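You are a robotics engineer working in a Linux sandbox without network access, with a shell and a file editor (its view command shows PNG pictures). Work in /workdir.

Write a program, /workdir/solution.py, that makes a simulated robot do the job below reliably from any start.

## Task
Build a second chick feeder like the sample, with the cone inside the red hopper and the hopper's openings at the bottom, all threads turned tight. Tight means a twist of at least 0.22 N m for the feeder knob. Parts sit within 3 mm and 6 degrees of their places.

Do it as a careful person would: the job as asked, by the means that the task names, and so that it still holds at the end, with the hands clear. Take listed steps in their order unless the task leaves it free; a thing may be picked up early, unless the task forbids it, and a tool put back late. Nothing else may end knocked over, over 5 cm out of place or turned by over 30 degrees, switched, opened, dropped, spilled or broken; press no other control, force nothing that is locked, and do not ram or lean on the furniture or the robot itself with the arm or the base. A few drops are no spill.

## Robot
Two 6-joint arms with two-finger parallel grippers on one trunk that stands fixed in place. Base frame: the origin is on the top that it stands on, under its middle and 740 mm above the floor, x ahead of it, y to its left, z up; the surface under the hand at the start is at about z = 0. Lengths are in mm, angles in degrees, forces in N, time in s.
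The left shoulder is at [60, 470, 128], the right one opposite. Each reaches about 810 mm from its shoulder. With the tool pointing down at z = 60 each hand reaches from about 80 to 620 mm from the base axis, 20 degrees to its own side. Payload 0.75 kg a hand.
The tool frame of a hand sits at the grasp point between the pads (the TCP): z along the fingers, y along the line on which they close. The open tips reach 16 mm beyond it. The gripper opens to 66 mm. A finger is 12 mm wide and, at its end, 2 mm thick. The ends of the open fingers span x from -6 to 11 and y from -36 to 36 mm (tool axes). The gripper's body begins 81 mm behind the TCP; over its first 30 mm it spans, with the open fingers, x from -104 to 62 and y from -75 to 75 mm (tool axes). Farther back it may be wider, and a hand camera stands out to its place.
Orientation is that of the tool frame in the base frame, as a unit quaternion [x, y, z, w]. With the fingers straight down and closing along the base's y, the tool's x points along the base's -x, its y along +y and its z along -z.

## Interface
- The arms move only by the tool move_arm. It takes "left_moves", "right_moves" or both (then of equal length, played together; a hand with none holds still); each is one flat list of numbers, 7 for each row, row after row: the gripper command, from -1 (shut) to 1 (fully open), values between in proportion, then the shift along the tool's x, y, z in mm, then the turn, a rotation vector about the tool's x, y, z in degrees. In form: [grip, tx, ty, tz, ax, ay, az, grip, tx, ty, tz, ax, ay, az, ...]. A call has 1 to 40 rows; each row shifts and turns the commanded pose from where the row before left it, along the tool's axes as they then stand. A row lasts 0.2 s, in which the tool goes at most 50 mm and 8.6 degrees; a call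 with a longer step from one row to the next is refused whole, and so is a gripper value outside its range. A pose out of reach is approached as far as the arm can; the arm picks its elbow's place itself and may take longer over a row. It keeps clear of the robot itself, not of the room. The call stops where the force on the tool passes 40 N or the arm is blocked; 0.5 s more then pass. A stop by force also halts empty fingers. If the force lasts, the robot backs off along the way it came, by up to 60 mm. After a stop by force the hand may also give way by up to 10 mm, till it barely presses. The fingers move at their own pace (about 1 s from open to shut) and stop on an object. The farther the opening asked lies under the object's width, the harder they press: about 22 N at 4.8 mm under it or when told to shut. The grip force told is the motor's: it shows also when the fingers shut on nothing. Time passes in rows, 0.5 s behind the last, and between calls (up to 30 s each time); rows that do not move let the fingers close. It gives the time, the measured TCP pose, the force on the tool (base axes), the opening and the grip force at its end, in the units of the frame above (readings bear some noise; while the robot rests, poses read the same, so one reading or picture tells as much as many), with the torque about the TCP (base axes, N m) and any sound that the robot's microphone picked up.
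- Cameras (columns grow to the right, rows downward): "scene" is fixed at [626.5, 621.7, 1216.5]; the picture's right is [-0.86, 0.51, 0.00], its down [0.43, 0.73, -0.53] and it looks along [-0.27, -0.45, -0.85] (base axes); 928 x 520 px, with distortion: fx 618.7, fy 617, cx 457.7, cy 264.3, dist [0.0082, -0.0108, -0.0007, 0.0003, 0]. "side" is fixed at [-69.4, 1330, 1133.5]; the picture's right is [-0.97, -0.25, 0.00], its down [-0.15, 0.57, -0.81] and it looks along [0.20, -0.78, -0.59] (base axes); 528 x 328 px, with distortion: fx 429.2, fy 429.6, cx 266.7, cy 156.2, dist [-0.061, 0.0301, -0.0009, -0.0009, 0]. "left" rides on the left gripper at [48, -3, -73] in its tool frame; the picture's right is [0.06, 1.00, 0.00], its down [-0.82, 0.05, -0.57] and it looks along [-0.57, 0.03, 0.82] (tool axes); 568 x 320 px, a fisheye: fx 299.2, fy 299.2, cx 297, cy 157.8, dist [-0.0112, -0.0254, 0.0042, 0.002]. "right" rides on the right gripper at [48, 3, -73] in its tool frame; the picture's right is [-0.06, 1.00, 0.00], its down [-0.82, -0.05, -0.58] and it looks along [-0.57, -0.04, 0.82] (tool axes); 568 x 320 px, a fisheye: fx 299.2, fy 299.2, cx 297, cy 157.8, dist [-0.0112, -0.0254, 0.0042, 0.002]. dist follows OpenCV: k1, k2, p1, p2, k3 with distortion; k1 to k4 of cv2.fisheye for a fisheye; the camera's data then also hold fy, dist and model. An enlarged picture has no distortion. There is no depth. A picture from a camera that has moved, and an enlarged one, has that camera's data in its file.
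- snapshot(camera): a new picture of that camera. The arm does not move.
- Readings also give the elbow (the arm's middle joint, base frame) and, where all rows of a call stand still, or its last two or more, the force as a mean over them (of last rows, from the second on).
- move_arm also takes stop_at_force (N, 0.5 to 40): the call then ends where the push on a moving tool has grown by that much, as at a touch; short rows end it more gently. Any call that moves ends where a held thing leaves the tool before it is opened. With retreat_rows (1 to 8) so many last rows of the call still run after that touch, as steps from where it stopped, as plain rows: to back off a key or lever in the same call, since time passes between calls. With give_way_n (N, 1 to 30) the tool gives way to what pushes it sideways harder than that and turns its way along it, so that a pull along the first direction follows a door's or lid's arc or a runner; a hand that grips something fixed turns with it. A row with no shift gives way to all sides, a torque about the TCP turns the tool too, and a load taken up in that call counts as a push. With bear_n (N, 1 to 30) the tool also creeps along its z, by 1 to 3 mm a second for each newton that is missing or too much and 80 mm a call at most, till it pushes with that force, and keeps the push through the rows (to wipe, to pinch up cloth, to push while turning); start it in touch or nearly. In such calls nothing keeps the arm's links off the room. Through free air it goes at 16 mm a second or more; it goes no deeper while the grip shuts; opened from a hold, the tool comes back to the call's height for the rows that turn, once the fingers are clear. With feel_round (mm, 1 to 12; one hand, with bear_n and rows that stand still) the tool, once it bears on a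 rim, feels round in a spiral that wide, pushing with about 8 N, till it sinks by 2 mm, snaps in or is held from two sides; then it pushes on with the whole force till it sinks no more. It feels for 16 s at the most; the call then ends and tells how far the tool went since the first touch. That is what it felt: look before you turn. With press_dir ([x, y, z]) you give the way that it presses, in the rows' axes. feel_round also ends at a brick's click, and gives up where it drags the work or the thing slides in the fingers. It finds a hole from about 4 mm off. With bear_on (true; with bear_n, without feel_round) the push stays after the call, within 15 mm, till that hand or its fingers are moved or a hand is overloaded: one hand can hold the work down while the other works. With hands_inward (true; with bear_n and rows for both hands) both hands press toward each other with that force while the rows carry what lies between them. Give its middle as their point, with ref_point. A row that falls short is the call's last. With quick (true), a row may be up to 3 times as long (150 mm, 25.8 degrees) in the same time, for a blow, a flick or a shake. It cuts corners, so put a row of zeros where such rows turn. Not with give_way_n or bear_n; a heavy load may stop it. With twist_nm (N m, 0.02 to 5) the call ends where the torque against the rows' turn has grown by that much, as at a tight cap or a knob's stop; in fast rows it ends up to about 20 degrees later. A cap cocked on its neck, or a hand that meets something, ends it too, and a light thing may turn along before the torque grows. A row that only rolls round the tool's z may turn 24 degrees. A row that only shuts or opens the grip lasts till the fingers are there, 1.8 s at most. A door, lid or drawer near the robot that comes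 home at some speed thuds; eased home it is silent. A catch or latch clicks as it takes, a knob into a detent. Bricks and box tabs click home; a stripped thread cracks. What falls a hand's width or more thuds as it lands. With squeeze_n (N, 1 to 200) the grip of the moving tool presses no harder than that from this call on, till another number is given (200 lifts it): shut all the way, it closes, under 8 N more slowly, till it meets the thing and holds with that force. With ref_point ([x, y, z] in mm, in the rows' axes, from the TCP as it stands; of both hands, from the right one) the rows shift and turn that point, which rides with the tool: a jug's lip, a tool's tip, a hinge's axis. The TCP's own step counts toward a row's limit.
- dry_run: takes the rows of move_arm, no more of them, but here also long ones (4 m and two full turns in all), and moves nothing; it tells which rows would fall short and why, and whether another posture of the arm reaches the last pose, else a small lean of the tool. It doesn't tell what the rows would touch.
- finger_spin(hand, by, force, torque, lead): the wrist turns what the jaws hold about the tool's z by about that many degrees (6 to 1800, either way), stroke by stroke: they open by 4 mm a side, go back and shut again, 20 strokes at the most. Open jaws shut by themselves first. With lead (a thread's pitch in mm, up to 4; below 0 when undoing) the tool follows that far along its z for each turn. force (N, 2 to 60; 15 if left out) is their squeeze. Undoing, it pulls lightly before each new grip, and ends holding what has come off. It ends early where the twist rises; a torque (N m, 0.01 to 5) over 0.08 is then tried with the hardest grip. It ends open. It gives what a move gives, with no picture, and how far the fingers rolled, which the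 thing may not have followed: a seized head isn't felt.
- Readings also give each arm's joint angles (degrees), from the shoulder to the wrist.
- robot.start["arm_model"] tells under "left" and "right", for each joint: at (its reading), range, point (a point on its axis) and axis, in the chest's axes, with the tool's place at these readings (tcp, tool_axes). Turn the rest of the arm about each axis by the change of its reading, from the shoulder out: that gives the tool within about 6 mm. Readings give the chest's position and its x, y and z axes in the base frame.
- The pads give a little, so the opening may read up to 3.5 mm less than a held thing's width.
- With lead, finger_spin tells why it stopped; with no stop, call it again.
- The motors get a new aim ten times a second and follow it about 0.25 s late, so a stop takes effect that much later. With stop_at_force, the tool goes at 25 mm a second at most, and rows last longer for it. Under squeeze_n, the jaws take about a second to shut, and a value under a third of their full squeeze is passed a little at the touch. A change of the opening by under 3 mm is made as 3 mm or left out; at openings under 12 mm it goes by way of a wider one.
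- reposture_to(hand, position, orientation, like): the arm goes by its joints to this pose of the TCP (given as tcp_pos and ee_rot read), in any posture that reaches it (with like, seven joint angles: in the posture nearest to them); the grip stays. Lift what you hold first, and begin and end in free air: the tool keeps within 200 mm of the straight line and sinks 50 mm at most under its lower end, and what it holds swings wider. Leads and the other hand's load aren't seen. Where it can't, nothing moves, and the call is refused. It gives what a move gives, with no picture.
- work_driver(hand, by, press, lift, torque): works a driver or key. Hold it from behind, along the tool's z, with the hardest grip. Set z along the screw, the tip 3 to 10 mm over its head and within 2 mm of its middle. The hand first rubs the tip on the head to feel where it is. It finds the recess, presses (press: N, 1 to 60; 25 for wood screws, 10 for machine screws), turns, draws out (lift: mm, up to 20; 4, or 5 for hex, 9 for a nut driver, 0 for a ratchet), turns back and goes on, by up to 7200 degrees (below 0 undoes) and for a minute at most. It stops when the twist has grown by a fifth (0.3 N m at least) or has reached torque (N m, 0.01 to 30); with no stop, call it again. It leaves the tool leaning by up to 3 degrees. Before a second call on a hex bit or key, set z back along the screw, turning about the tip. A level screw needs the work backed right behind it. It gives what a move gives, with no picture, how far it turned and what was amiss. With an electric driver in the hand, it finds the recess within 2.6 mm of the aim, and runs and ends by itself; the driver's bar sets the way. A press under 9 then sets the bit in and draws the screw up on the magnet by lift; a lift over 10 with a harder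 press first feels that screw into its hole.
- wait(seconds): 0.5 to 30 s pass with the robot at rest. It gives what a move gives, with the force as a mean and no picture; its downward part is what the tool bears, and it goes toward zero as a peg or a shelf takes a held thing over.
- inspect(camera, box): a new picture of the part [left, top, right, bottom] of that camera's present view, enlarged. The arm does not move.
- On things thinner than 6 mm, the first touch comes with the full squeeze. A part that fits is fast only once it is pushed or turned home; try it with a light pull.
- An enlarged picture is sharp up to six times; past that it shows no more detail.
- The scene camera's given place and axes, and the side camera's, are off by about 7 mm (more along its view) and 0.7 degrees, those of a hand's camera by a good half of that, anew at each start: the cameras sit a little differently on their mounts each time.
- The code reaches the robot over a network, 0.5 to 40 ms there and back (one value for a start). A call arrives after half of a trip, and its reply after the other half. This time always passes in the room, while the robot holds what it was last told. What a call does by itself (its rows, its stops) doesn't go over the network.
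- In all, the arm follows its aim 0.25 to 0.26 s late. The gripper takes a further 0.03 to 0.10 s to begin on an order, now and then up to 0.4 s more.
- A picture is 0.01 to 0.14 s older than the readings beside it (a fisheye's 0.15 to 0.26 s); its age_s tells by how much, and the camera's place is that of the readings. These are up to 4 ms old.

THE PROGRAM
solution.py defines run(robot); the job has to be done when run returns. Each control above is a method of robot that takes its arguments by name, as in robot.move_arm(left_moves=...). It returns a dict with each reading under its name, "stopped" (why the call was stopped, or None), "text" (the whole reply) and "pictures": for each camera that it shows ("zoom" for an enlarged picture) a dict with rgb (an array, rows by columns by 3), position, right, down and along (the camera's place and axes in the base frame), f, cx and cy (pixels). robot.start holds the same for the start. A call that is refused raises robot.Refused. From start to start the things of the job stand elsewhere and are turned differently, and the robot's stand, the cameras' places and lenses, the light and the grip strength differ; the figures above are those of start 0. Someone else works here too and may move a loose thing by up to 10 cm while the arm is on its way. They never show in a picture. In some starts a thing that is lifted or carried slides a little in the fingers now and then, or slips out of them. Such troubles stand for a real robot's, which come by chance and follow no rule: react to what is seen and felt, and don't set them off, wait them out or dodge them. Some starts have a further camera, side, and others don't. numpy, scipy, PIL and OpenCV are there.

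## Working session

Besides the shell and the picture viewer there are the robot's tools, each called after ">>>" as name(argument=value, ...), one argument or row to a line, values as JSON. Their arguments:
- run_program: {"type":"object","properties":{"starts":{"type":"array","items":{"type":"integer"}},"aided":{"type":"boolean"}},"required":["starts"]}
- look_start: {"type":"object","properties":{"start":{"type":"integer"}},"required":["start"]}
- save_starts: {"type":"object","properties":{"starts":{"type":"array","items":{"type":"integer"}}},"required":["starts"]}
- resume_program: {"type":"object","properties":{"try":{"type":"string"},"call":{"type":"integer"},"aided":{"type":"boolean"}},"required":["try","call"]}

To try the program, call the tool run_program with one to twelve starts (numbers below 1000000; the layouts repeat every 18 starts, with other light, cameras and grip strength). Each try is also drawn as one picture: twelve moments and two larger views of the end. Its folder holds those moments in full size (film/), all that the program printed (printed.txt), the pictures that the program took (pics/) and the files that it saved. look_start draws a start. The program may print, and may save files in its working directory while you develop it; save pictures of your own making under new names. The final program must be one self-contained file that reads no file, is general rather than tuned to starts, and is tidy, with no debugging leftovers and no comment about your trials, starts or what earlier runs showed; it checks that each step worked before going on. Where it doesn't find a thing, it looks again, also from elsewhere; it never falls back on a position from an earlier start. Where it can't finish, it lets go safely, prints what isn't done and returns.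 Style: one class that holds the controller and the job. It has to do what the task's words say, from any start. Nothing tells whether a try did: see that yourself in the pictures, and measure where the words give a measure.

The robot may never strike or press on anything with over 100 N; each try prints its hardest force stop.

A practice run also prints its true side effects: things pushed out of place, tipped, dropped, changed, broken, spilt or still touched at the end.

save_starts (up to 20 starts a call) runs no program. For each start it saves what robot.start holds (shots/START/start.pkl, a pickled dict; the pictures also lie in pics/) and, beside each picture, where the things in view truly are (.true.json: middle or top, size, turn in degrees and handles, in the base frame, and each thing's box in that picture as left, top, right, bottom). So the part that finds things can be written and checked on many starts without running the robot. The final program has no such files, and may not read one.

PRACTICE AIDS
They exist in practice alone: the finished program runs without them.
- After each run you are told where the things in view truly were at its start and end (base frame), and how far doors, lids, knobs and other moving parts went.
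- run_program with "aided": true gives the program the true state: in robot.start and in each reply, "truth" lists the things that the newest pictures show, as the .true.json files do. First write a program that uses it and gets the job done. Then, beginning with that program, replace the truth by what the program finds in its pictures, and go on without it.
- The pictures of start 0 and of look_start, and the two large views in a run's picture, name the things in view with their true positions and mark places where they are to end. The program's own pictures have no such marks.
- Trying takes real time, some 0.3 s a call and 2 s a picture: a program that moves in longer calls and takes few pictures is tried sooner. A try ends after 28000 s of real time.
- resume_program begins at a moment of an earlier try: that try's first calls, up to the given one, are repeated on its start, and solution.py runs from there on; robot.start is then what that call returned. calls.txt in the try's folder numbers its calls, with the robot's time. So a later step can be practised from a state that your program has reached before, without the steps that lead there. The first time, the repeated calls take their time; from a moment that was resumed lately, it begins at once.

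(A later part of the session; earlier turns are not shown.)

```bash
cd /workdir && ls && wc -l src/*.py && cat src/a_head.py src/b_vision.py
```

```text
dev
pics
runs
shots
solution.py
src
start0
summ.py
v
  244 src/a_head.py
  411 src/b_vision.py
  267 src/c_motion.py
  295 src/d_look.py
  211 src/e_handle.py
  388 src/z_job.py
 1816 total
"""Builds a chick feeder: cone, guard bars, guard ring, hopper tube, lid and knob onto the dish.

Lengths are in mm and angles in degrees. A pose is a 4 x 4 matrix. A part's frame sits at the
middle of its foot, with z along its axis.
"""
from types import SimpleNamespace

import cv2
import numpy as np
from scipy.optimize import least_squares
from scipy.spatial.transform import Rotation

HANDS = ("left", "right")
OTHER = {"left": "right", "right": "left"}
INWARD = {"left": -1, "right": 1}

# Arm. Joints: azimuth, rise of the upper arm, bend of the elbow, and three of the wrist.
UPPER_ARM, FOREARM, WRIST_TO_TCP = 306.0, 300.0, 200.0
WRIST_TO_TOOL = np.array([[0.0, 0, 1], [0, 1, 0], [-1, 0, 0]])
JOINT_LOW = np.array([-110, 12, 14, -110, 18, -168])
JOINT_HIGH = np.array([110, 150, 160, 110, 122, 168])
JOINT_PLAY = np.array([0.12, 0.75, 0.45, 0.08, 0.18, 0.2])
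OPEN, FINGERTIP = 66.0, 16.0
SAFE_HEIGHT, ROD_TOP = 200.0, 165.0
DOWN = np.array([0.0, 0, -1])

# Parts. A profile lists (radius, height) from the foot over the outside to the top; rims are the
# profile's corners that show as edges, and sockets give the height and radius of the bars' holes.
SOCKET_STEP = 360 / 7
SOCKETS = 69 * np.array([[np.cos(a), np.sin(a)] for a in np.radians(np.arange(7) * SOCKET_STEP)])
RACK_SLOTS = np.array([(28, y) for y in (-75, -25, 25, 75)] + [(-28, y) for y in (-50, 0, 50)])
RACK_HALF, RACK_TOP, RACK_FOOT = np.array([50.0, 100.0]), 20.0, 4.0


def solid(profile, rims, colour="wood", sockets=None):
    profile = np.array(profile, float)
    return SimpleNamespace(profile=profile, rims=rims, colour=colour, sockets=sockets,
                           radius=profile[:, 0].max(), height=profile[:, 1].max())


SOLIDS = {
    "dish": solid([(0, 0), (83, 0), (85, 2), (85, 25.8), (83, 27.8), (55, 27.8), (54, 11), (4, 11),
                   (4, 164), (3, 165), (0, 165)], [2, 3, 4, 5, 6, 9], sockets=(27.8, 5.2)),
    "bar": solid([(0, 0), (2.5, 0), (5, 2.5), (5, 16), (8, 16), (8, 23), (7, 24), (8, 25), (8, 69),
                  (7, 70), (8, 71), (8, 78), (5, 78), (5, 91.5), (2.5, 94), (0, 94)],
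                 [1, 2, 4, 10, 11, 12, 13, 14]),
    "cone": solid([(4.5, 0), (23, 0), (23, 5), (9, 30), (9, 47), (8, 48), (4.5, 48), (4.5, 0)],
                  [1, 4, 5, 6]),
    "ring": solid([(29.5, 0), (83.7, 0), (85, 1.3), (85, 10.4), (83.7, 11.7), (31, 11.7),
                   (29.5, 10.2), (29.5, 0)], [0, 2, 3, 4, 5, 6], sockets=(11.7, 5.9)),
    "tube": solid([(24.8, 0), (28, 0), (28, 125), (24.8, 125), (24.8, 0)], [2, 3], "red"),
    "lid": solid([(4.5, 0), (23, 0), (23, 7), (29, 7), (29, 17), (9, 23), (4.5, 23), (4.5, 0)],
                 [3, 4, 6]),
    "knob": solid([(0, 0), (12, 0), (12, 3), (17, 9.5), (17, 24), (12, 31), (0, 31)], [3, 4, 5],
                  "brown"),
    "slot": solid([(0, 0), (9, 0), (9, RACK_TOP - 0.5), (0, RACK_TOP - 0.5)], None),
}
SEAT = {"cone": 10.5, "bar": 12.0, "ring": 90.0, "tube": 10.5, "lid": 128.5, "knob": 151.0}
LYING_LEAN = {"bar": 90, "cone": 108, "tube": 90, "knob": 90}
ENTRY = {"cone": 165.0, "bar": 28.0, "ring": 106.0, "tube": 102.0, "lid": 165.0, "knob": 165.0}

# How each part is taken: its width between the fingers, their opening on the way in, the height of
# the pinch over the part's foot, its offsets from the axis, and the tool's tilts, best first.
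PINCH = 9.0
GRIPS = {
    "dish": SimpleNamespace(width=8, opening=40, height=128, asides=(0,), tilts=(0, 15, 30, 45)),
    "bar": SimpleNamespace(width=16, opening=32, height=62, asides=(0,), tilts=(0, 12, 24, 34)),
    "cone": SimpleNamespace(width=18, opening=40, height=40, asides=(0,), tilts=(45, 35, 0, 15)),
    "ring": SimpleNamespace(width=55.5, opening=OPEN, height=12.5, asides=(57.3, -57.3), tilts=(30, 40, 50)),
    "tube": SimpleNamespace(width=56, opening=OPEN, height=108, asides=(0,), tilts=(0, 15, 30, 45)),
    "lid": SimpleNamespace(width=58, opening=OPEN, height=13, asides=(0,), tilts=(0, 15, 30, 45)),
    "knob": SimpleNamespace(width=34, opening=54, height=17, asides=(0,), tilts=(0,)),
}

# The tool's tilt to the axis of a lying part and its lean aside: to stand the part up, and to move it.
SLANTS = [(side * tilt, 0) for tilt in (45, 35, 55, 62, 20) for side in (1, -1)]
ACROSS = [(side * tilt, lean) for lean in (0, 18, -18) for tilt in (90, 70, 110) for side in (1, -1)]

ORDER = ["cone"] + ["bar"] * 7 + ["ring", "tube", "lid", "knob"]
PATIENCE = 8  # setbacks at one step after which the job is given up; four of a kind end it too

# How far a thing may be from where it is expected: along x, y and z, and about them.
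ON_TABLE, ANYHOW = (25, 25, 1.2, 0.4, 0.4, 6), (10, 10, 12, 12, 12, 12)

# Twists in N m as the wrist reads them, its own friction included; the knob needs 0.22 without it.
SEATED_TWIST, LEAST_TWIST, FULL_TWIST = 0.09, 0.34, 0.41


class Setback(Exception):
    """A step that didn't work out."""


# ---------------------------------------------------------------------------------- geometry

def frame(rotation=np.eye(3), position=(0, 0, 0)):
    pose = np.eye(4)
    pose[:3, :3], pose[:3, 3] = rotation, position
    return pose


def euler(axes, angles):
    return Rotation.from_euler(axes, angles, degrees=True).as_matrix()


def rotation_of(vector):
    return Rotation.from_rotvec(vector, degrees=True).as_matrix()


def vector_of(rotation):
    return Rotation.from_matrix(rotation[:3, :3]).as_rotvec(degrees=True)


def upright(x=0.0, y=0.0, z=0.0, yaw=0.0):
    return frame(euler("z", yaw), (x, y, z))


def moved(pose, shift):
    return frame(pose[:3, :3], pose[:3, 3] + shift)


def invert(pose):
    return frame(pose[:3, :3].T, -pose[:3, :3].T @ pose[:3, 3])


def carry(pose, points):
    return np.asarray(points, float) @ pose[:3, :3].T + pose[:3, 3]


def toward(heading):
    return euler("z", heading)[:, 0]


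def turned_to(pose, way):
    """The pose turned about its own z till its x is nearest to that direction."""
    side = np.cross(pose[:3, 2], way)
    side = side / length(side)
    return frame(np.c_[np.cross(side, pose[:3, 2]), side, pose[:3, 2]], pose[:3, 3])


def end_over_end(name):
    return frame(euler("y", 180), (0, 0, SOLIDS[name].height))


def yaw_of(pose):
    return np.degrees(np.arctan2(pose[1, 0], pose[0, 0]))


def lean_of(pose):
    return np.degrees(np.arccos(np.clip(pose[2, 2], -1, 1)))


def wrap(angle, period=360.0):
    return (angle + period / 2) % period - period / 2


def length(vector):
    return np.linalg.norm(vector, axis=-1)


def pointing(yaw, tilt):
    """Tool axes: the fingers point down, swung by tilt toward the heading yaw, and close level."""
    return euler("ZY", [yaw, -tilt]) @ np.diag([-1.0, 1, -1])


def between(start, goal, share):
    turn = vector_of(start[:3, :3].T @ goal[:3, :3])
    return frame(start[:3, :3] @ rotation_of(turn * share),
                 start[:3, 3] + share * (goal[:3, 3] - start[:3, 3]))


def forward(shoulder, joints):
    azimuth, rise, bend = joints[:3]
    forearm = euler("ZY", [azimuth, bend - rise])
    tool = forearm @ euler("XYX", joints[3:]) @ WRIST_TO_TOOL
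    wrist = shoulder + UPPER_ARM * euler("ZY", [azimuth, -rise])[:, 0] + FOREARM * forearm[:, 0]
    return frame(tool, wrist + WRIST_TO_TCP * tool[:, 2])


def backward(shoulder, pose):
    x, y, z = pose[:3, 3] - WRIST_TO_TCP * pose[:3, 2] - shoulder
    cosine = (x * x + y * y + z * z - UPPER_ARM**2 - FOREARM**2) / (2 * UPPER_ARM * FOREARM)
    bend = np.arccos(np.clip(cosine, -1, 1))
    rise = (np.arctan2(z, np.hypot(x, y))
            + np.arctan2(FOREARM * np.sin(bend), UPPER_ARM + FOREARM * np.cos(bend)))
    arm = np.degrees([np.arctan2(y, x), rise, bend])
    wrist = euler("ZY", [arm[0], arm[2] - arm[1]]).T @ pose[:3, :3] @ WRIST_TO_TOOL.T
    return np.r_[arm, Rotation.from_matrix(wrist).as_euler("XYX", degrees=True)]


def box_points(low, high, step):
    axes = [np.linspace(a, b, int((b - a) / step) + 2) for a, b in zip(low, high)]
    return np.stack(np.meshgrid(*axes), -1).reshape(-1, 3)


HAND_BODY = np.vstack([box_points((-36, -75, -115), (34, 75, -81), 14),
                       box_points((-34, -34, -225), (34, 34, -130), 24),
                       box_points((36, -12, -86), (62, 12, -62), 12),
                       box_points((-104, -26, -165), (-50, 26, -97), 18)])


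def finger_points(opening):
    """Points on the surface of both fingers, in the tool frame."""
    points = []
    for up in (0, 5, 10, 16, 22, 29, 36, 43, 50, 58, 68, 80, 92):
        ahead, behind = min(5 + 0.37 * up, 29), 5 + 0.2 * up if up < 48 else 30
        for x in np.linspace(-ahead, behind, 3 + up // 16):
            for y in (0.1 * min(up, 60), min(1.5 + 0.44 * up, 29)):
                points += [(x, side * (opening / 2 + y), FINGERTIP - up) for side in (1, -1)]
    return np.array(points)


def solid_points(name):
    """Points on the surface of a part, in its own frame."""
    profile = SOLIDS[name].profile
    rings = np.vstack([np.linspace(a, b, int(length(b - a) / 15) + 1, endpoint=False)
                       for a, b in zip(profile[:-1], profile[1:])])
    points = []
    for radius, z in rings:
        angles = np.linspace(0, 2 * np.pi, int(radius / 2) + 4, endpoint=False)
        points.append(np.c_[radius * np.cos(angles), radius * np.sin(angles), z + 0 * angles])
    return np.vstack(points)


def columns_of(name, pose):
    """Upright cylinders (x, y, radius, bottom, top) that enclose a thing."""
    part, (x, y, z) = SOLIDS[name], pose[:3, 3]
    if lean_of(pose) > 12:
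        centres = carry(pose, [(0, 0, h) for h in np.linspace(0, part.height, 6)])
        return [(a, b, part.radius, c - part.radius, c + part.radius) for a, b, c in centres]
    steps = {"dish": [(85, 0, 28), (4, 28, 165)], "bar": [(8, 0, 78), (5, 78, 94)],
             "cone": [(23, 0, 14), (18, 14, 23), (13, 23, 30), (9, 30, 48)]}
    return [(x, y, radius, z + low, z + high)
            for radius, low, high in steps.get(name, [(part.radius, 0, part.height)])]


def clearance(points, columns):
    """The least distance from the points to the columns."""
    x, y, radius, bottom, top = np.array(columns).T
    aside = np.hypot(points[:, :1] - x, points[:, 1:2] - y) - radius
    above = np.maximum(points[:, 2:] - top, bottom - points[:, 2:])
    outside = np.hypot(np.maximum(aside, 0), np.maximum(above, 0))
    return np.where(outside > 0, outside, np.maximum(aside, above)).min()


# ------------------------------------------------------------------------------------ vision

MARGIN = 54


def model_of(pieces, lines=()):
    """A rigid group of parts, each (name, pose in the group), and of straight edges."""
    tops = [carry(pose, (0, 0, SOLIDS[name].height if name != "dish" else 56)) for name, pose in pieces]
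    feet = [pose[:3, 3] for _, pose in pieces]
    middle = np.mean(tops + feet if pieces else np.reshape(lines, (-1, 3)), axis=0)
    return SimpleNamespace(pieces=list(pieces), lines=list(lines), middle=middle)


def part_model(name):
    return model_of([(name, np.eye(4))])


def rack_model(slots):
    corners = [(*(RACK_HALF * sign), RACK_TOP) for sign in ((1, 1), (1, -1), (-1, -1), (-1, 1))]
    pieces = [("bar", upright(x, y, RACK_FOOT)) for x, y in slots] + [("slot", upright(x, y)) for x, y in RACK_SLOTS]
    return model_of(pieces, zip(corners, corners[1:] + corners[:1]))


def feeder_model():
    stack = [(name, upright(z=SEAT[name])) for name in ("ring", "tube", "lid", "knob")]
    return model_of([("dish", np.eye(4))] + stack)


def finger_model(opening):
    edge = np.array([(13.8, 21.2, -29), (5, 1.3, 16), (5, -0.2, 16), (-5, -0.2, 16), (-21.5, 4.4, -29)])
    sides = [(edge + (0, opening / 2, 0)) * (1, side, 1) for side in (1, -1)]
    return model_of([], [(side[i], side[i + 1]) for side in sides for i in (0, 2, 3)])


def distort(lens, rays):
    """Pixels of a raw picture for rays given as (x / z, y / z)."""
    matrix = np.array([[lens["f"], 0, lens["cx"]], [0, lens.get("fy", lens["f"]), lens["cy"]], [0, 0, 1]])
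    terms = np.array(lens.get("dist", np.zeros(5)), float)
    rays = np.asarray(rays, float).reshape(-1, 2)
    if lens.get("model") == "fisheye":
        return cv2.fisheye.distortPoints(rays[None], matrix, terms)[0]
    return cv2.projectPoints(np.c_[rays, np.ones(len(rays))], np.zeros(3), np.zeros(3), matrix, terms)[0][:, 0]


def camera_of(picture):
    axes = np.array([picture["right"], picture["down"], picture["along"]]).T
    return frame(Rotation.from_matrix(axes).as_matrix(), picture["position"])


def view_of(picture, camera):
    """A picture without distortion, with the camera's pose and a mask of what not to trust."""
    rgb, focal, centre = picture["rgb"], picture["f"], np.array([picture["cx"], picture["cy"]])
    blind = np.zeros(rgb.shape[:2], np.uint8)
    if np.any(picture.get("dist", 0)):
        size = np.array(rgb.shape[1::-1]) * (1.4 if picture.get("model") == "fisheye" else 1.0)
        columns, rows = size.astype(int)
        centre = size / 2
        grid = np.stack(np.meshgrid(np.arange(columns), np.arange(rows)), -1)
        source = distort(picture, (grid - centre) / focal).reshape(rows, columns, 2).astype(np.float32)
        blind = ((source < 1) | (source > np.array(rgb.shape[1::-1]) - 2)).any(2).astype(np.uint8)
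        rgb = cv2.remap(rgb, source, None, cv2.INTER_CUBIC, borderMode=cv2.BORDER_REPLICATE)
    image = cv2.GaussianBlur(rgb.astype(np.float32) / 255, (0, 0), 0.8)
    return SimpleNamespace(image=image, camera=camera, focal=focal, centre=centre, blind=blind,
                           screens=[], slopes={}, tints={})


def altered(view, **changes):
    return SimpleNamespace(**{**vars(view), **changes})


def project(view, points):
    local = (points - view.camera[:3, 3]) @ view.camera[:3, :3]
    return view.centre + view.focal * local[..., :2] / np.maximum(local[..., 2:], 1)


def depth_in(view, point):
    return max((point - view.camera[:3, 3]) @ view.camera[:3, 2], 30)


def blot_out(view, points):
    """Masks the convex outline of the points."""
    ahead = (points - view.camera[:3, 3]) @ view.camera[:3, 2] > 8
    if ahead.sum() > 2:
        hull = cv2.convexHull(np.clip(project(view, points[ahead]), -8000, 8000).astype(np.int32))
        cv2.fillConvexPoly(view.blind, hull, 1)
        cv2.polylines(view.blind, [hull], True, 1, 2 * int(view.focal / 120) + 3)


def in_sight(view, pixels):
    rows, columns = view.blind.shape
    inside = (pixels > 3).all(-1) & (pixels < (columns - 4, rows - 4)).all(-1)
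    inside[inside] = view.blind[pixels[inside][:, 1].astype(int), pixels[inside][:, 0].astype(int)] == 0
    return inside


def screened(profile, points, eye, margin=0.6):
    """Tells for each point whether the solid of revolution hides it from the eye."""
    span = length(eye - points)[:, None]
    ray = (eye - points) / span
< truncated lines 361-402 >
...   along = np.array([rise[0] * np.cos(angle), rise[0] * np.sin(angle), rise[1]])
            tangents.append(np.tile(along / length(rise), (count, 1)))
    return np.vstack(points), np.vstack(tangents)


def edge_points(model, eye, step, screens=()):
    """Points and tangents on the model's edges that the eye can see, in the model's frame."""
    points, tangents = [], []
    for name, pose in model.pieces:
        if SOLIDS[name].rims:
            on_part, along = outline(SOLIDS[name], carry(invert(pose), eye), step)
            points.append(carry(pose, on_part))
            tangents.append(along @ pose[:3, :3].T)
    for start, end in np.array(model.lines, float):
        count = int(length(end - start) / step) + 1
        points.append(start + (end - start) * (np.arange(count)[:, None] + 0.5) / count)
        tangents.append(np.tile((end - start) / length(end - start), (count, 1)))
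    points, tangents = np.vstack(points), np.vstack(tangents)
    for name, pose in model.pieces + list(screens):
        back = invert(pose)
        seen = ~screened(SOLIDS[name].profile, carry(back, points), carry(back, eye))
        points, tangents = points[seen], tangents[seen]
    return points, tangents


def visible_edges(view, model, pose, spacing=7):
    back = invert(pose)
    step = spacing * depth_in(view, carry(pose, model.middle)) / view.focal
    screens = [(name, back @ place) for name, place in view.screens]
    return edge_points(model, carry(back, view.camera[:3, 3]), step, screens)


def trace(view, pose, points, tangents):
    """Pixels and unit directions of those edge points that are in sight."""
    pixels = project(view, carry(pose, points))
    ways = project(view, carry(pose, points + 0.05 * tangents)) - pixels
    seen = in_sight(view, pixels)
    return points[seen], pixels[seen], ways[seen] / (length(ways[seen])[:, None] + 1e-9)


def edges_across(view, pixels, ways, reach):
    """Offsets and strengths (0 to 1) of the picture's edges on short lines across the given ones."""
    normals = np.c_[-ways[:, 1], ways[:, 0]]
    steps = np.arange(-reach - 2, reach + 3, dtype=np.float32)
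    colours = 0
    for along in (-2, 0, 2):
        spots = ((pixels + along * ways)[:, None] + steps[:, None] * normals[:, None]).astype(np.float32)
        colours = colours + cv2.remap(view.image, spots, None, cv2.INTER_LINEAR,
                                      borderMode=cv2.BORDER_REPLICATE) / 3
    change = length(colours[:, 2:] - colours[:, :-2]) / 2
    before, here, after = change[:, :-2], change[:, 1:-1], change[:, 2:]
    offsets = steps[2:-2] + np.clip(0.5 * (before - after) / np.minimum(before - 2 * here + after, -1e-9), -0.5, 0.5)
    contrast = here / (2 * np.sqrt(colours[:, 2:-2].mean(2) + 0.01))
    strengths = np.where((here >= before) & (here > after), np.clip((contrast - 0.008) / 0.024, 0, 1), 0)
    return normals, offsets, strengths


def align(view, model, edges, pose, prior, doubt, reaches):
    """Draws the model's edges onto the picture's, held to the prior pose as firmly as doubt says."""
    stiffness = 1 / np.r_[doubt[:3], np.radians(doubt[3:])]**2
    axes, eye = view.camera[:3, :3], view.camera[:3, 3]
    for reach in reaches:
        points, pixels, ways = trace(view, pose, *edges)
        if len(points) < max(12, 0.15 * len(edges[0])):
            return SimpleNamespace(pose=pose, score=0.0, spread=None)
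        normals, offsets, strengths = edges_across(view, pixels, ways, reach)
        rows = np.arange(len(points))
        for scale in (reach / 2, reach / 3, max(reach / 5, 0.7)):
            places, middle = carry(pose, points), carry(pose, model.middle)
            misses = offsets - ((project(view, places) - pixels) * normals).sum(1)[:, None]
            weights = strengths / (1 + (misses / scale)**2)**2
            best = weights.argmax(1)
            misses, weights = misses[rows, best], weights[rows, best] * 0.25 / scale**2
            local = (places - eye) @ axes
            slopes = np.c_[normals, -(normals * local[:, :2]).sum(1) / local[:, 2]]
            slopes = slopes * (view.focal / local[:, 2:]) @ axes.T
            jacobian = np.c_[slopes, np.cross(places - middle, slopes)]
            pull = np.r_[carry(prior, model.middle) - middle,
                         np.radians(vector_of(prior[:3, :3] @ pose[:3, :3].T))]
            firmness = (jacobian * weights[:, None]).T @ jacobian + np.diag(stiffness)
            step = np.linalg.solve(firmness, jacobian.T @ (weights * misses) + pull * stiffness)
            pose = nudged(pose, model.middle, step)
    good = (np.abs(misses) < max(1.3, 0.3 * view.focal / depth_in(view, middle))) * np.minimum(3 * strengths[rows, best], 1)
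    return SimpleNamespace(pose=pose, score=good.mean(), spread=np.linalg.inv(firmness) * len(points))


def nudged(pose, middle, step):
    axes = Rotation.from_rotvec(step[3:]).as_matrix() @ pose[:3, :3]
    return frame(axes, carry(pose, middle) + step[:3] - axes @ middle)


def slopes_of(view, shrink):
    """The gradients, across and down, of the picture at a reduced size; zero where it is masked."""
    if shrink not in view.slopes:
        image, blind = (cv2.resize(layer, None, fx=1 / shrink, fy=1 / shrink, interpolation=cv2.INTER_AREA)
                        for layer in (np.sqrt(view.image + 0.004), view.blind))
        view.slopes[shrink] = [np.pad(cv2.Sobel(image, cv2.CV_32F, *order) / 8 * (blind == 0)[..., None],
                                      [(MARGIN, MARGIN)] * 2 + [(0, 0)]) for order in ((1, 0), (0, 1))]
    return view.slopes[shrink]


def best_shifts(view, model, pose, span, level, spacing=10):
    """(votes, pose) for the two shifts, by up to span across the view or along the table, that match best."""
    middle = carry(pose, model.middle)
    depth = depth_in(view, middle)
    _, pixels, ways = trace(view, pose, *visible_edges(view, model, pose, spacing))
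    shrink = max(1, int(span * view.focal / depth / 25))
    cells = int(span * view.focal / depth / shrink) + 1
    across, down = slopes_of(view, shrink)
    votes = np.zeros((2 * cells + 1,) * 2)
    for (x, y), (c, s) in zip(np.round((pixels + 0.5) / shrink - 0.5).astype(int) + MARGIN, ways):
        window = np.s_[y - cells:y + cells + 1, x - cells:x + cells + 1]
        a, b = across[window], down[window]
        votes += np.clip(length(b * c - a * s) - length(a * c + b * s), -0.02, 0.04)
    peaks = np.argwhere(votes == cv2.dilate(votes, np.ones((5, 5))))
    shifts = []
    for y, x in sorted(peaks, key=lambda peak: -votes[tuple(peak)])[:2]:
        place = middle + view.camera[:3, :2] @ (x - cells, y - cells) * shrink * depth / view.focal
        ray = place - view.camera[:3, 3]
        if level and ray[2] < -0.25 * length(ray):
            place = place + ray * (middle[2] - place[2]) / ray[2]
        shifts.append((votes[y, x] / (len(pixels) + 10), moved(pose, place - middle)))
    return shifts


def fit(view, model, guess, doubt, span=0.0, turns=(0,)):
    """The model's pose in the view, with the share of its edges that the picture bears out."""
    doubt = np.array(doubt, float)
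    results = []
    shifts = best_shifts(view, model, guess, span, doubt[2] < 4) if span else []
    for start in [guess] + [pose for _, pose in shifts]:
        for turn in turns:
            prior, pose = guess @ upright(yaw=turn), start @ upright(yaw=turn)
            results.append((align(view, model, visible_edges(view, model, pose), pose, prior, doubt,
                                  (24, 16, 10, 6, 4, 3)), prior))
    best, prior = max(results, key=lambda result: result[0].score)
    if best.spread is None:
        return best
    edges = visible_edges(view, model, best.pose)
    best = align(view, model, edges, best.pose, prior, doubt, (5, 3, 3))
    random, idle = np.random.default_rng(0), 0
    while idle < 8 and best.spread is not None:
        step = np.linalg.cholesky(best.spread) @ random.normal(size=6) * random.uniform(0.5, 2)
        trial = align(view, model, edges, nudged(best.pose, model.middle, step), prior, doubt, (8, 5, 3, 3))
        idle = 0 if trial.score > best.score + 0.02 else idle + 1
        best = max(best, trial, key=lambda result: result.score)
    return best


def silhouette(model, eye, gap):
    """Pairs of points in the model's frame that the eye sees on the model and just beside it."""
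    if model.lines:
        rim = np.vstack([np.linspace(a, b, 9)[1:-1] for a, b in model.lines]) * (1, 1, 0)
        outward = np.sign(rim) * (np.abs(rim) > np.r_[RACK_HALF - 0.1, 1])
        return rim - 7 * outward + (0, 0, RACK_TOP), rim + 20 * outward + (0, 0, RACK_TOP / 2)

    def covered(points):
        behind = points + 3 * (points - eye)
        return np.any([screened(SOLIDS[name].profile, carry(invert(pose), behind), carry(invert(pose), eye))
                       for name, pose in model.pieces], axis=0)

    points, tangents = edge_points(model, eye, max(SOLIDS[name].radius for name, _ in model.pieces) / 4.5)
    normals = np.cross(tangents, points - eye)
    normals *= gap / length(normals)[:, None]
    on, beside = np.vstack([points + normals, points - normals]), np.vstack([points - normals, points + normals])
    border = covered(on) & ~covered(beside)
    on, beside = on[border], beside[border]
    core = (0.25 * on + 0.75 * model.middle)[::2]
    return np.vstack([on, core[covered(core)]]), np.vstack([beside, beside[::2][covered(core)]])


def tint_of(view, colour):
    """A map on which a part of that colour stands about 1 or more above the table."""
    if colour not in view.tints:
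        image = view.image + 0.02
        redness = cv2.GaussianBlur(np.log(image[..., 0] / image[..., 1]), (0, 0), 0.8)
        view.tints = {"wood": np.log(image.sum(2)) / 0.45, "red": redness / 0.5, "brown": redness / 0.2}
    return view.tints[colour]


def contrast(view, tint, on, beside, least_seen=0.8):
    """How well pairs of points, along the last but one axis, show a part against the table."""
    pixels = project(view, np.stack([on, beside]))
    seen = in_sight(view, pixels).all(0)
    x, y = np.moveaxis(np.where(seen[..., None], pixels + 0.5, 0).astype(int), -1, 0)
    steps = np.clip(tint[y[0], x[0]] - tint[y[1], x[1]], -0.5, 1)
    return (steps * seen).sum(-1) / np.maximum(seen.sum(-1), least_seen * max(seen.shape[-1], 1))


def stands_out(view, model, pose, colour, least_seen=0.8):
    on, beside = silhouette(model, carry(invert(pose), view.camera[:3, 3]), 2.5)
    return contrast(view, tint_of(view, colour), carry(pose, on), carry(pose, beside), least_seen)


def spot(view, model, colour, places):
    """The likeliest poses, best first, for the model standing upright at one of the places."""
    tint, eye = tint_of(view, colour), view.camera[:3, 3]
    places = places[in_sight(view, project(view, places + model.middle * (0, 0, 1)))]
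    toward = eye - places
    bands = (length(toward[:, :2]) / 50).astype(int)
    gap = 8 if model.lines else 1.5 + max(SOLIDS[name].radius for name, _ in model.pieces) / 14
    found = []
    for band in np.unique(bands):
        here = places[bands == band]
        pairs = np.stack(silhouette(model, np.array([50 * band + 25, 0, eye[2]]), gap))
        facing = np.arctan2(eye[1] - here[:, 1], eye[0] - here[:, 0])
        for yaws in [a + 0 * facing for a in np.radians(range(0, 180, 8))] if model.lines else [facing]:
            axes = Rotation.from_euler("z", yaws[:, None]).as_matrix().transpose(0, 2, 1)
            kept = np.arange(len(here))
            for stride, least in ((pairs.shape[1] // 7 + 1, 0.3), (1, 0.5)):
                scores = contrast(view, tint, *(pairs[:, None, ::stride] @ axes[kept] + here[kept, None]))
                kept, scores = kept[scores > least], scores[scores > least]
            found += [(score, *here[i, :2], np.degrees(yaws[i])) for score, i in zip(scores, kept)]
    poses = []
    for score, x, y, yaw in sorted(found, reverse=True):
        if all(length(pose[:2, 3] - (x, y)) > 10 * gap for _, pose in poses):
            poses.append((score, upright(x, y, 0, yaw)))
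    return poses[:3]


def resting_poses(name):
    """The ways in which a part may rest with its middle over the origin."""
    model, poses = part_model(name), [np.eye(4)]
    if name in LYING_LEAN:
        sweep = 180 if name in ("bar", "tube") else 360
        for yaw in np.arange(24) * sweep / 24:
            pose = frame(euler("ZY", [yaw, LYING_LEAN[name]])) @ frame(position=-model.middle)
            poses.append(moved(pose, (0, 0, -carry(pose, solid_points(name))[:, 2].min())))
    return poses


def share_in_sight(view, model, pose):
    """How much of the model's outline is neither hidden nor masked nor outside the picture."""
    whole = visible_edges(altered(view, screens=[]), model, pose)[0]
    return len(trace(view, pose, *visible_edges(view, model, pose))[0]) / max(len(whole), 1)


def patches(view, name):
    """Places on the table where the picture has a patch of the part's colour and of about its size."""
    part, eye = SOLIDS[name], view.camera[:3, 3]
    tint = tint_of(view, part.colour)
    tint = np.where(view.blind, 0, tint - np.percentile(tint[view.blind == 0], 30))
    levels = np.clip(80 + 40 * tint, 0, 255).astype(np.uint8)
    marked = cv2.subtract(levels, cv2.medianBlur(levels, 121)) > 32
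    marked = cv2.morphologyEx(marked.astype(np.uint8), cv2.MORPH_OPEN, np.ones((5, 5)))
    _, _, stats, centres = cv2.connectedComponentsWithStats(marked)
    rays = np.c_[(centres[1:] - view.centre) / view.focal, np.ones(len(centres) - 1)] @ view.camera[:3, :3].T
    depths = (part.radius - eye[2]) / np.minimum(rays[:, 2], -0.01)
    sizes = stats[1:, cv2.CC_STAT_AREA] * (depths / view.focal)**2 / (2 * part.radius * part.height)
    return ((eye + depths[:, None] * rays) * (1, 1, 0))[(sizes > 0.15) & (sizes < 2.5)]


def spot_anyhow(view, name, places, is_possible):
    """The likeliest poses, best first, for a part that stands or lies within about 50 mm of one of the places."""
    model, rests = part_model(name), resting_poses(name)

    def likeliest(scored, count, apart):
        poses = []
        for _, pose in sorted(scored, key=lambda entry: -entry[0])[:150]:
            alike = any(length(carry(pose, model.middle) - carry(other, model.middle)) < 20
                        and pose[:3, 2] @ other[:3, 2] >= np.cos(np.radians(apart)) for other in poses)
            if len(poses) < count and not alike and is_possible(view, name, pose):
                poses.append(pose)
        return poses

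    shifts = [shift for place in places for rest in rests
              for shift in best_shifts(view, model, moved(rest, place), 55, True, 6)]
    results = [fit(view, model, guess, ANYHOW) for guess in likeliest(shifts, min(3 * len(places), 12), 25)]
    return likeliest([(found.score + 0.5 * stands_out(view, model, found.pose, SOLIDS[name].colour), found.pose)
                      for found in results if found.score > 0.6], 3, 180)
```

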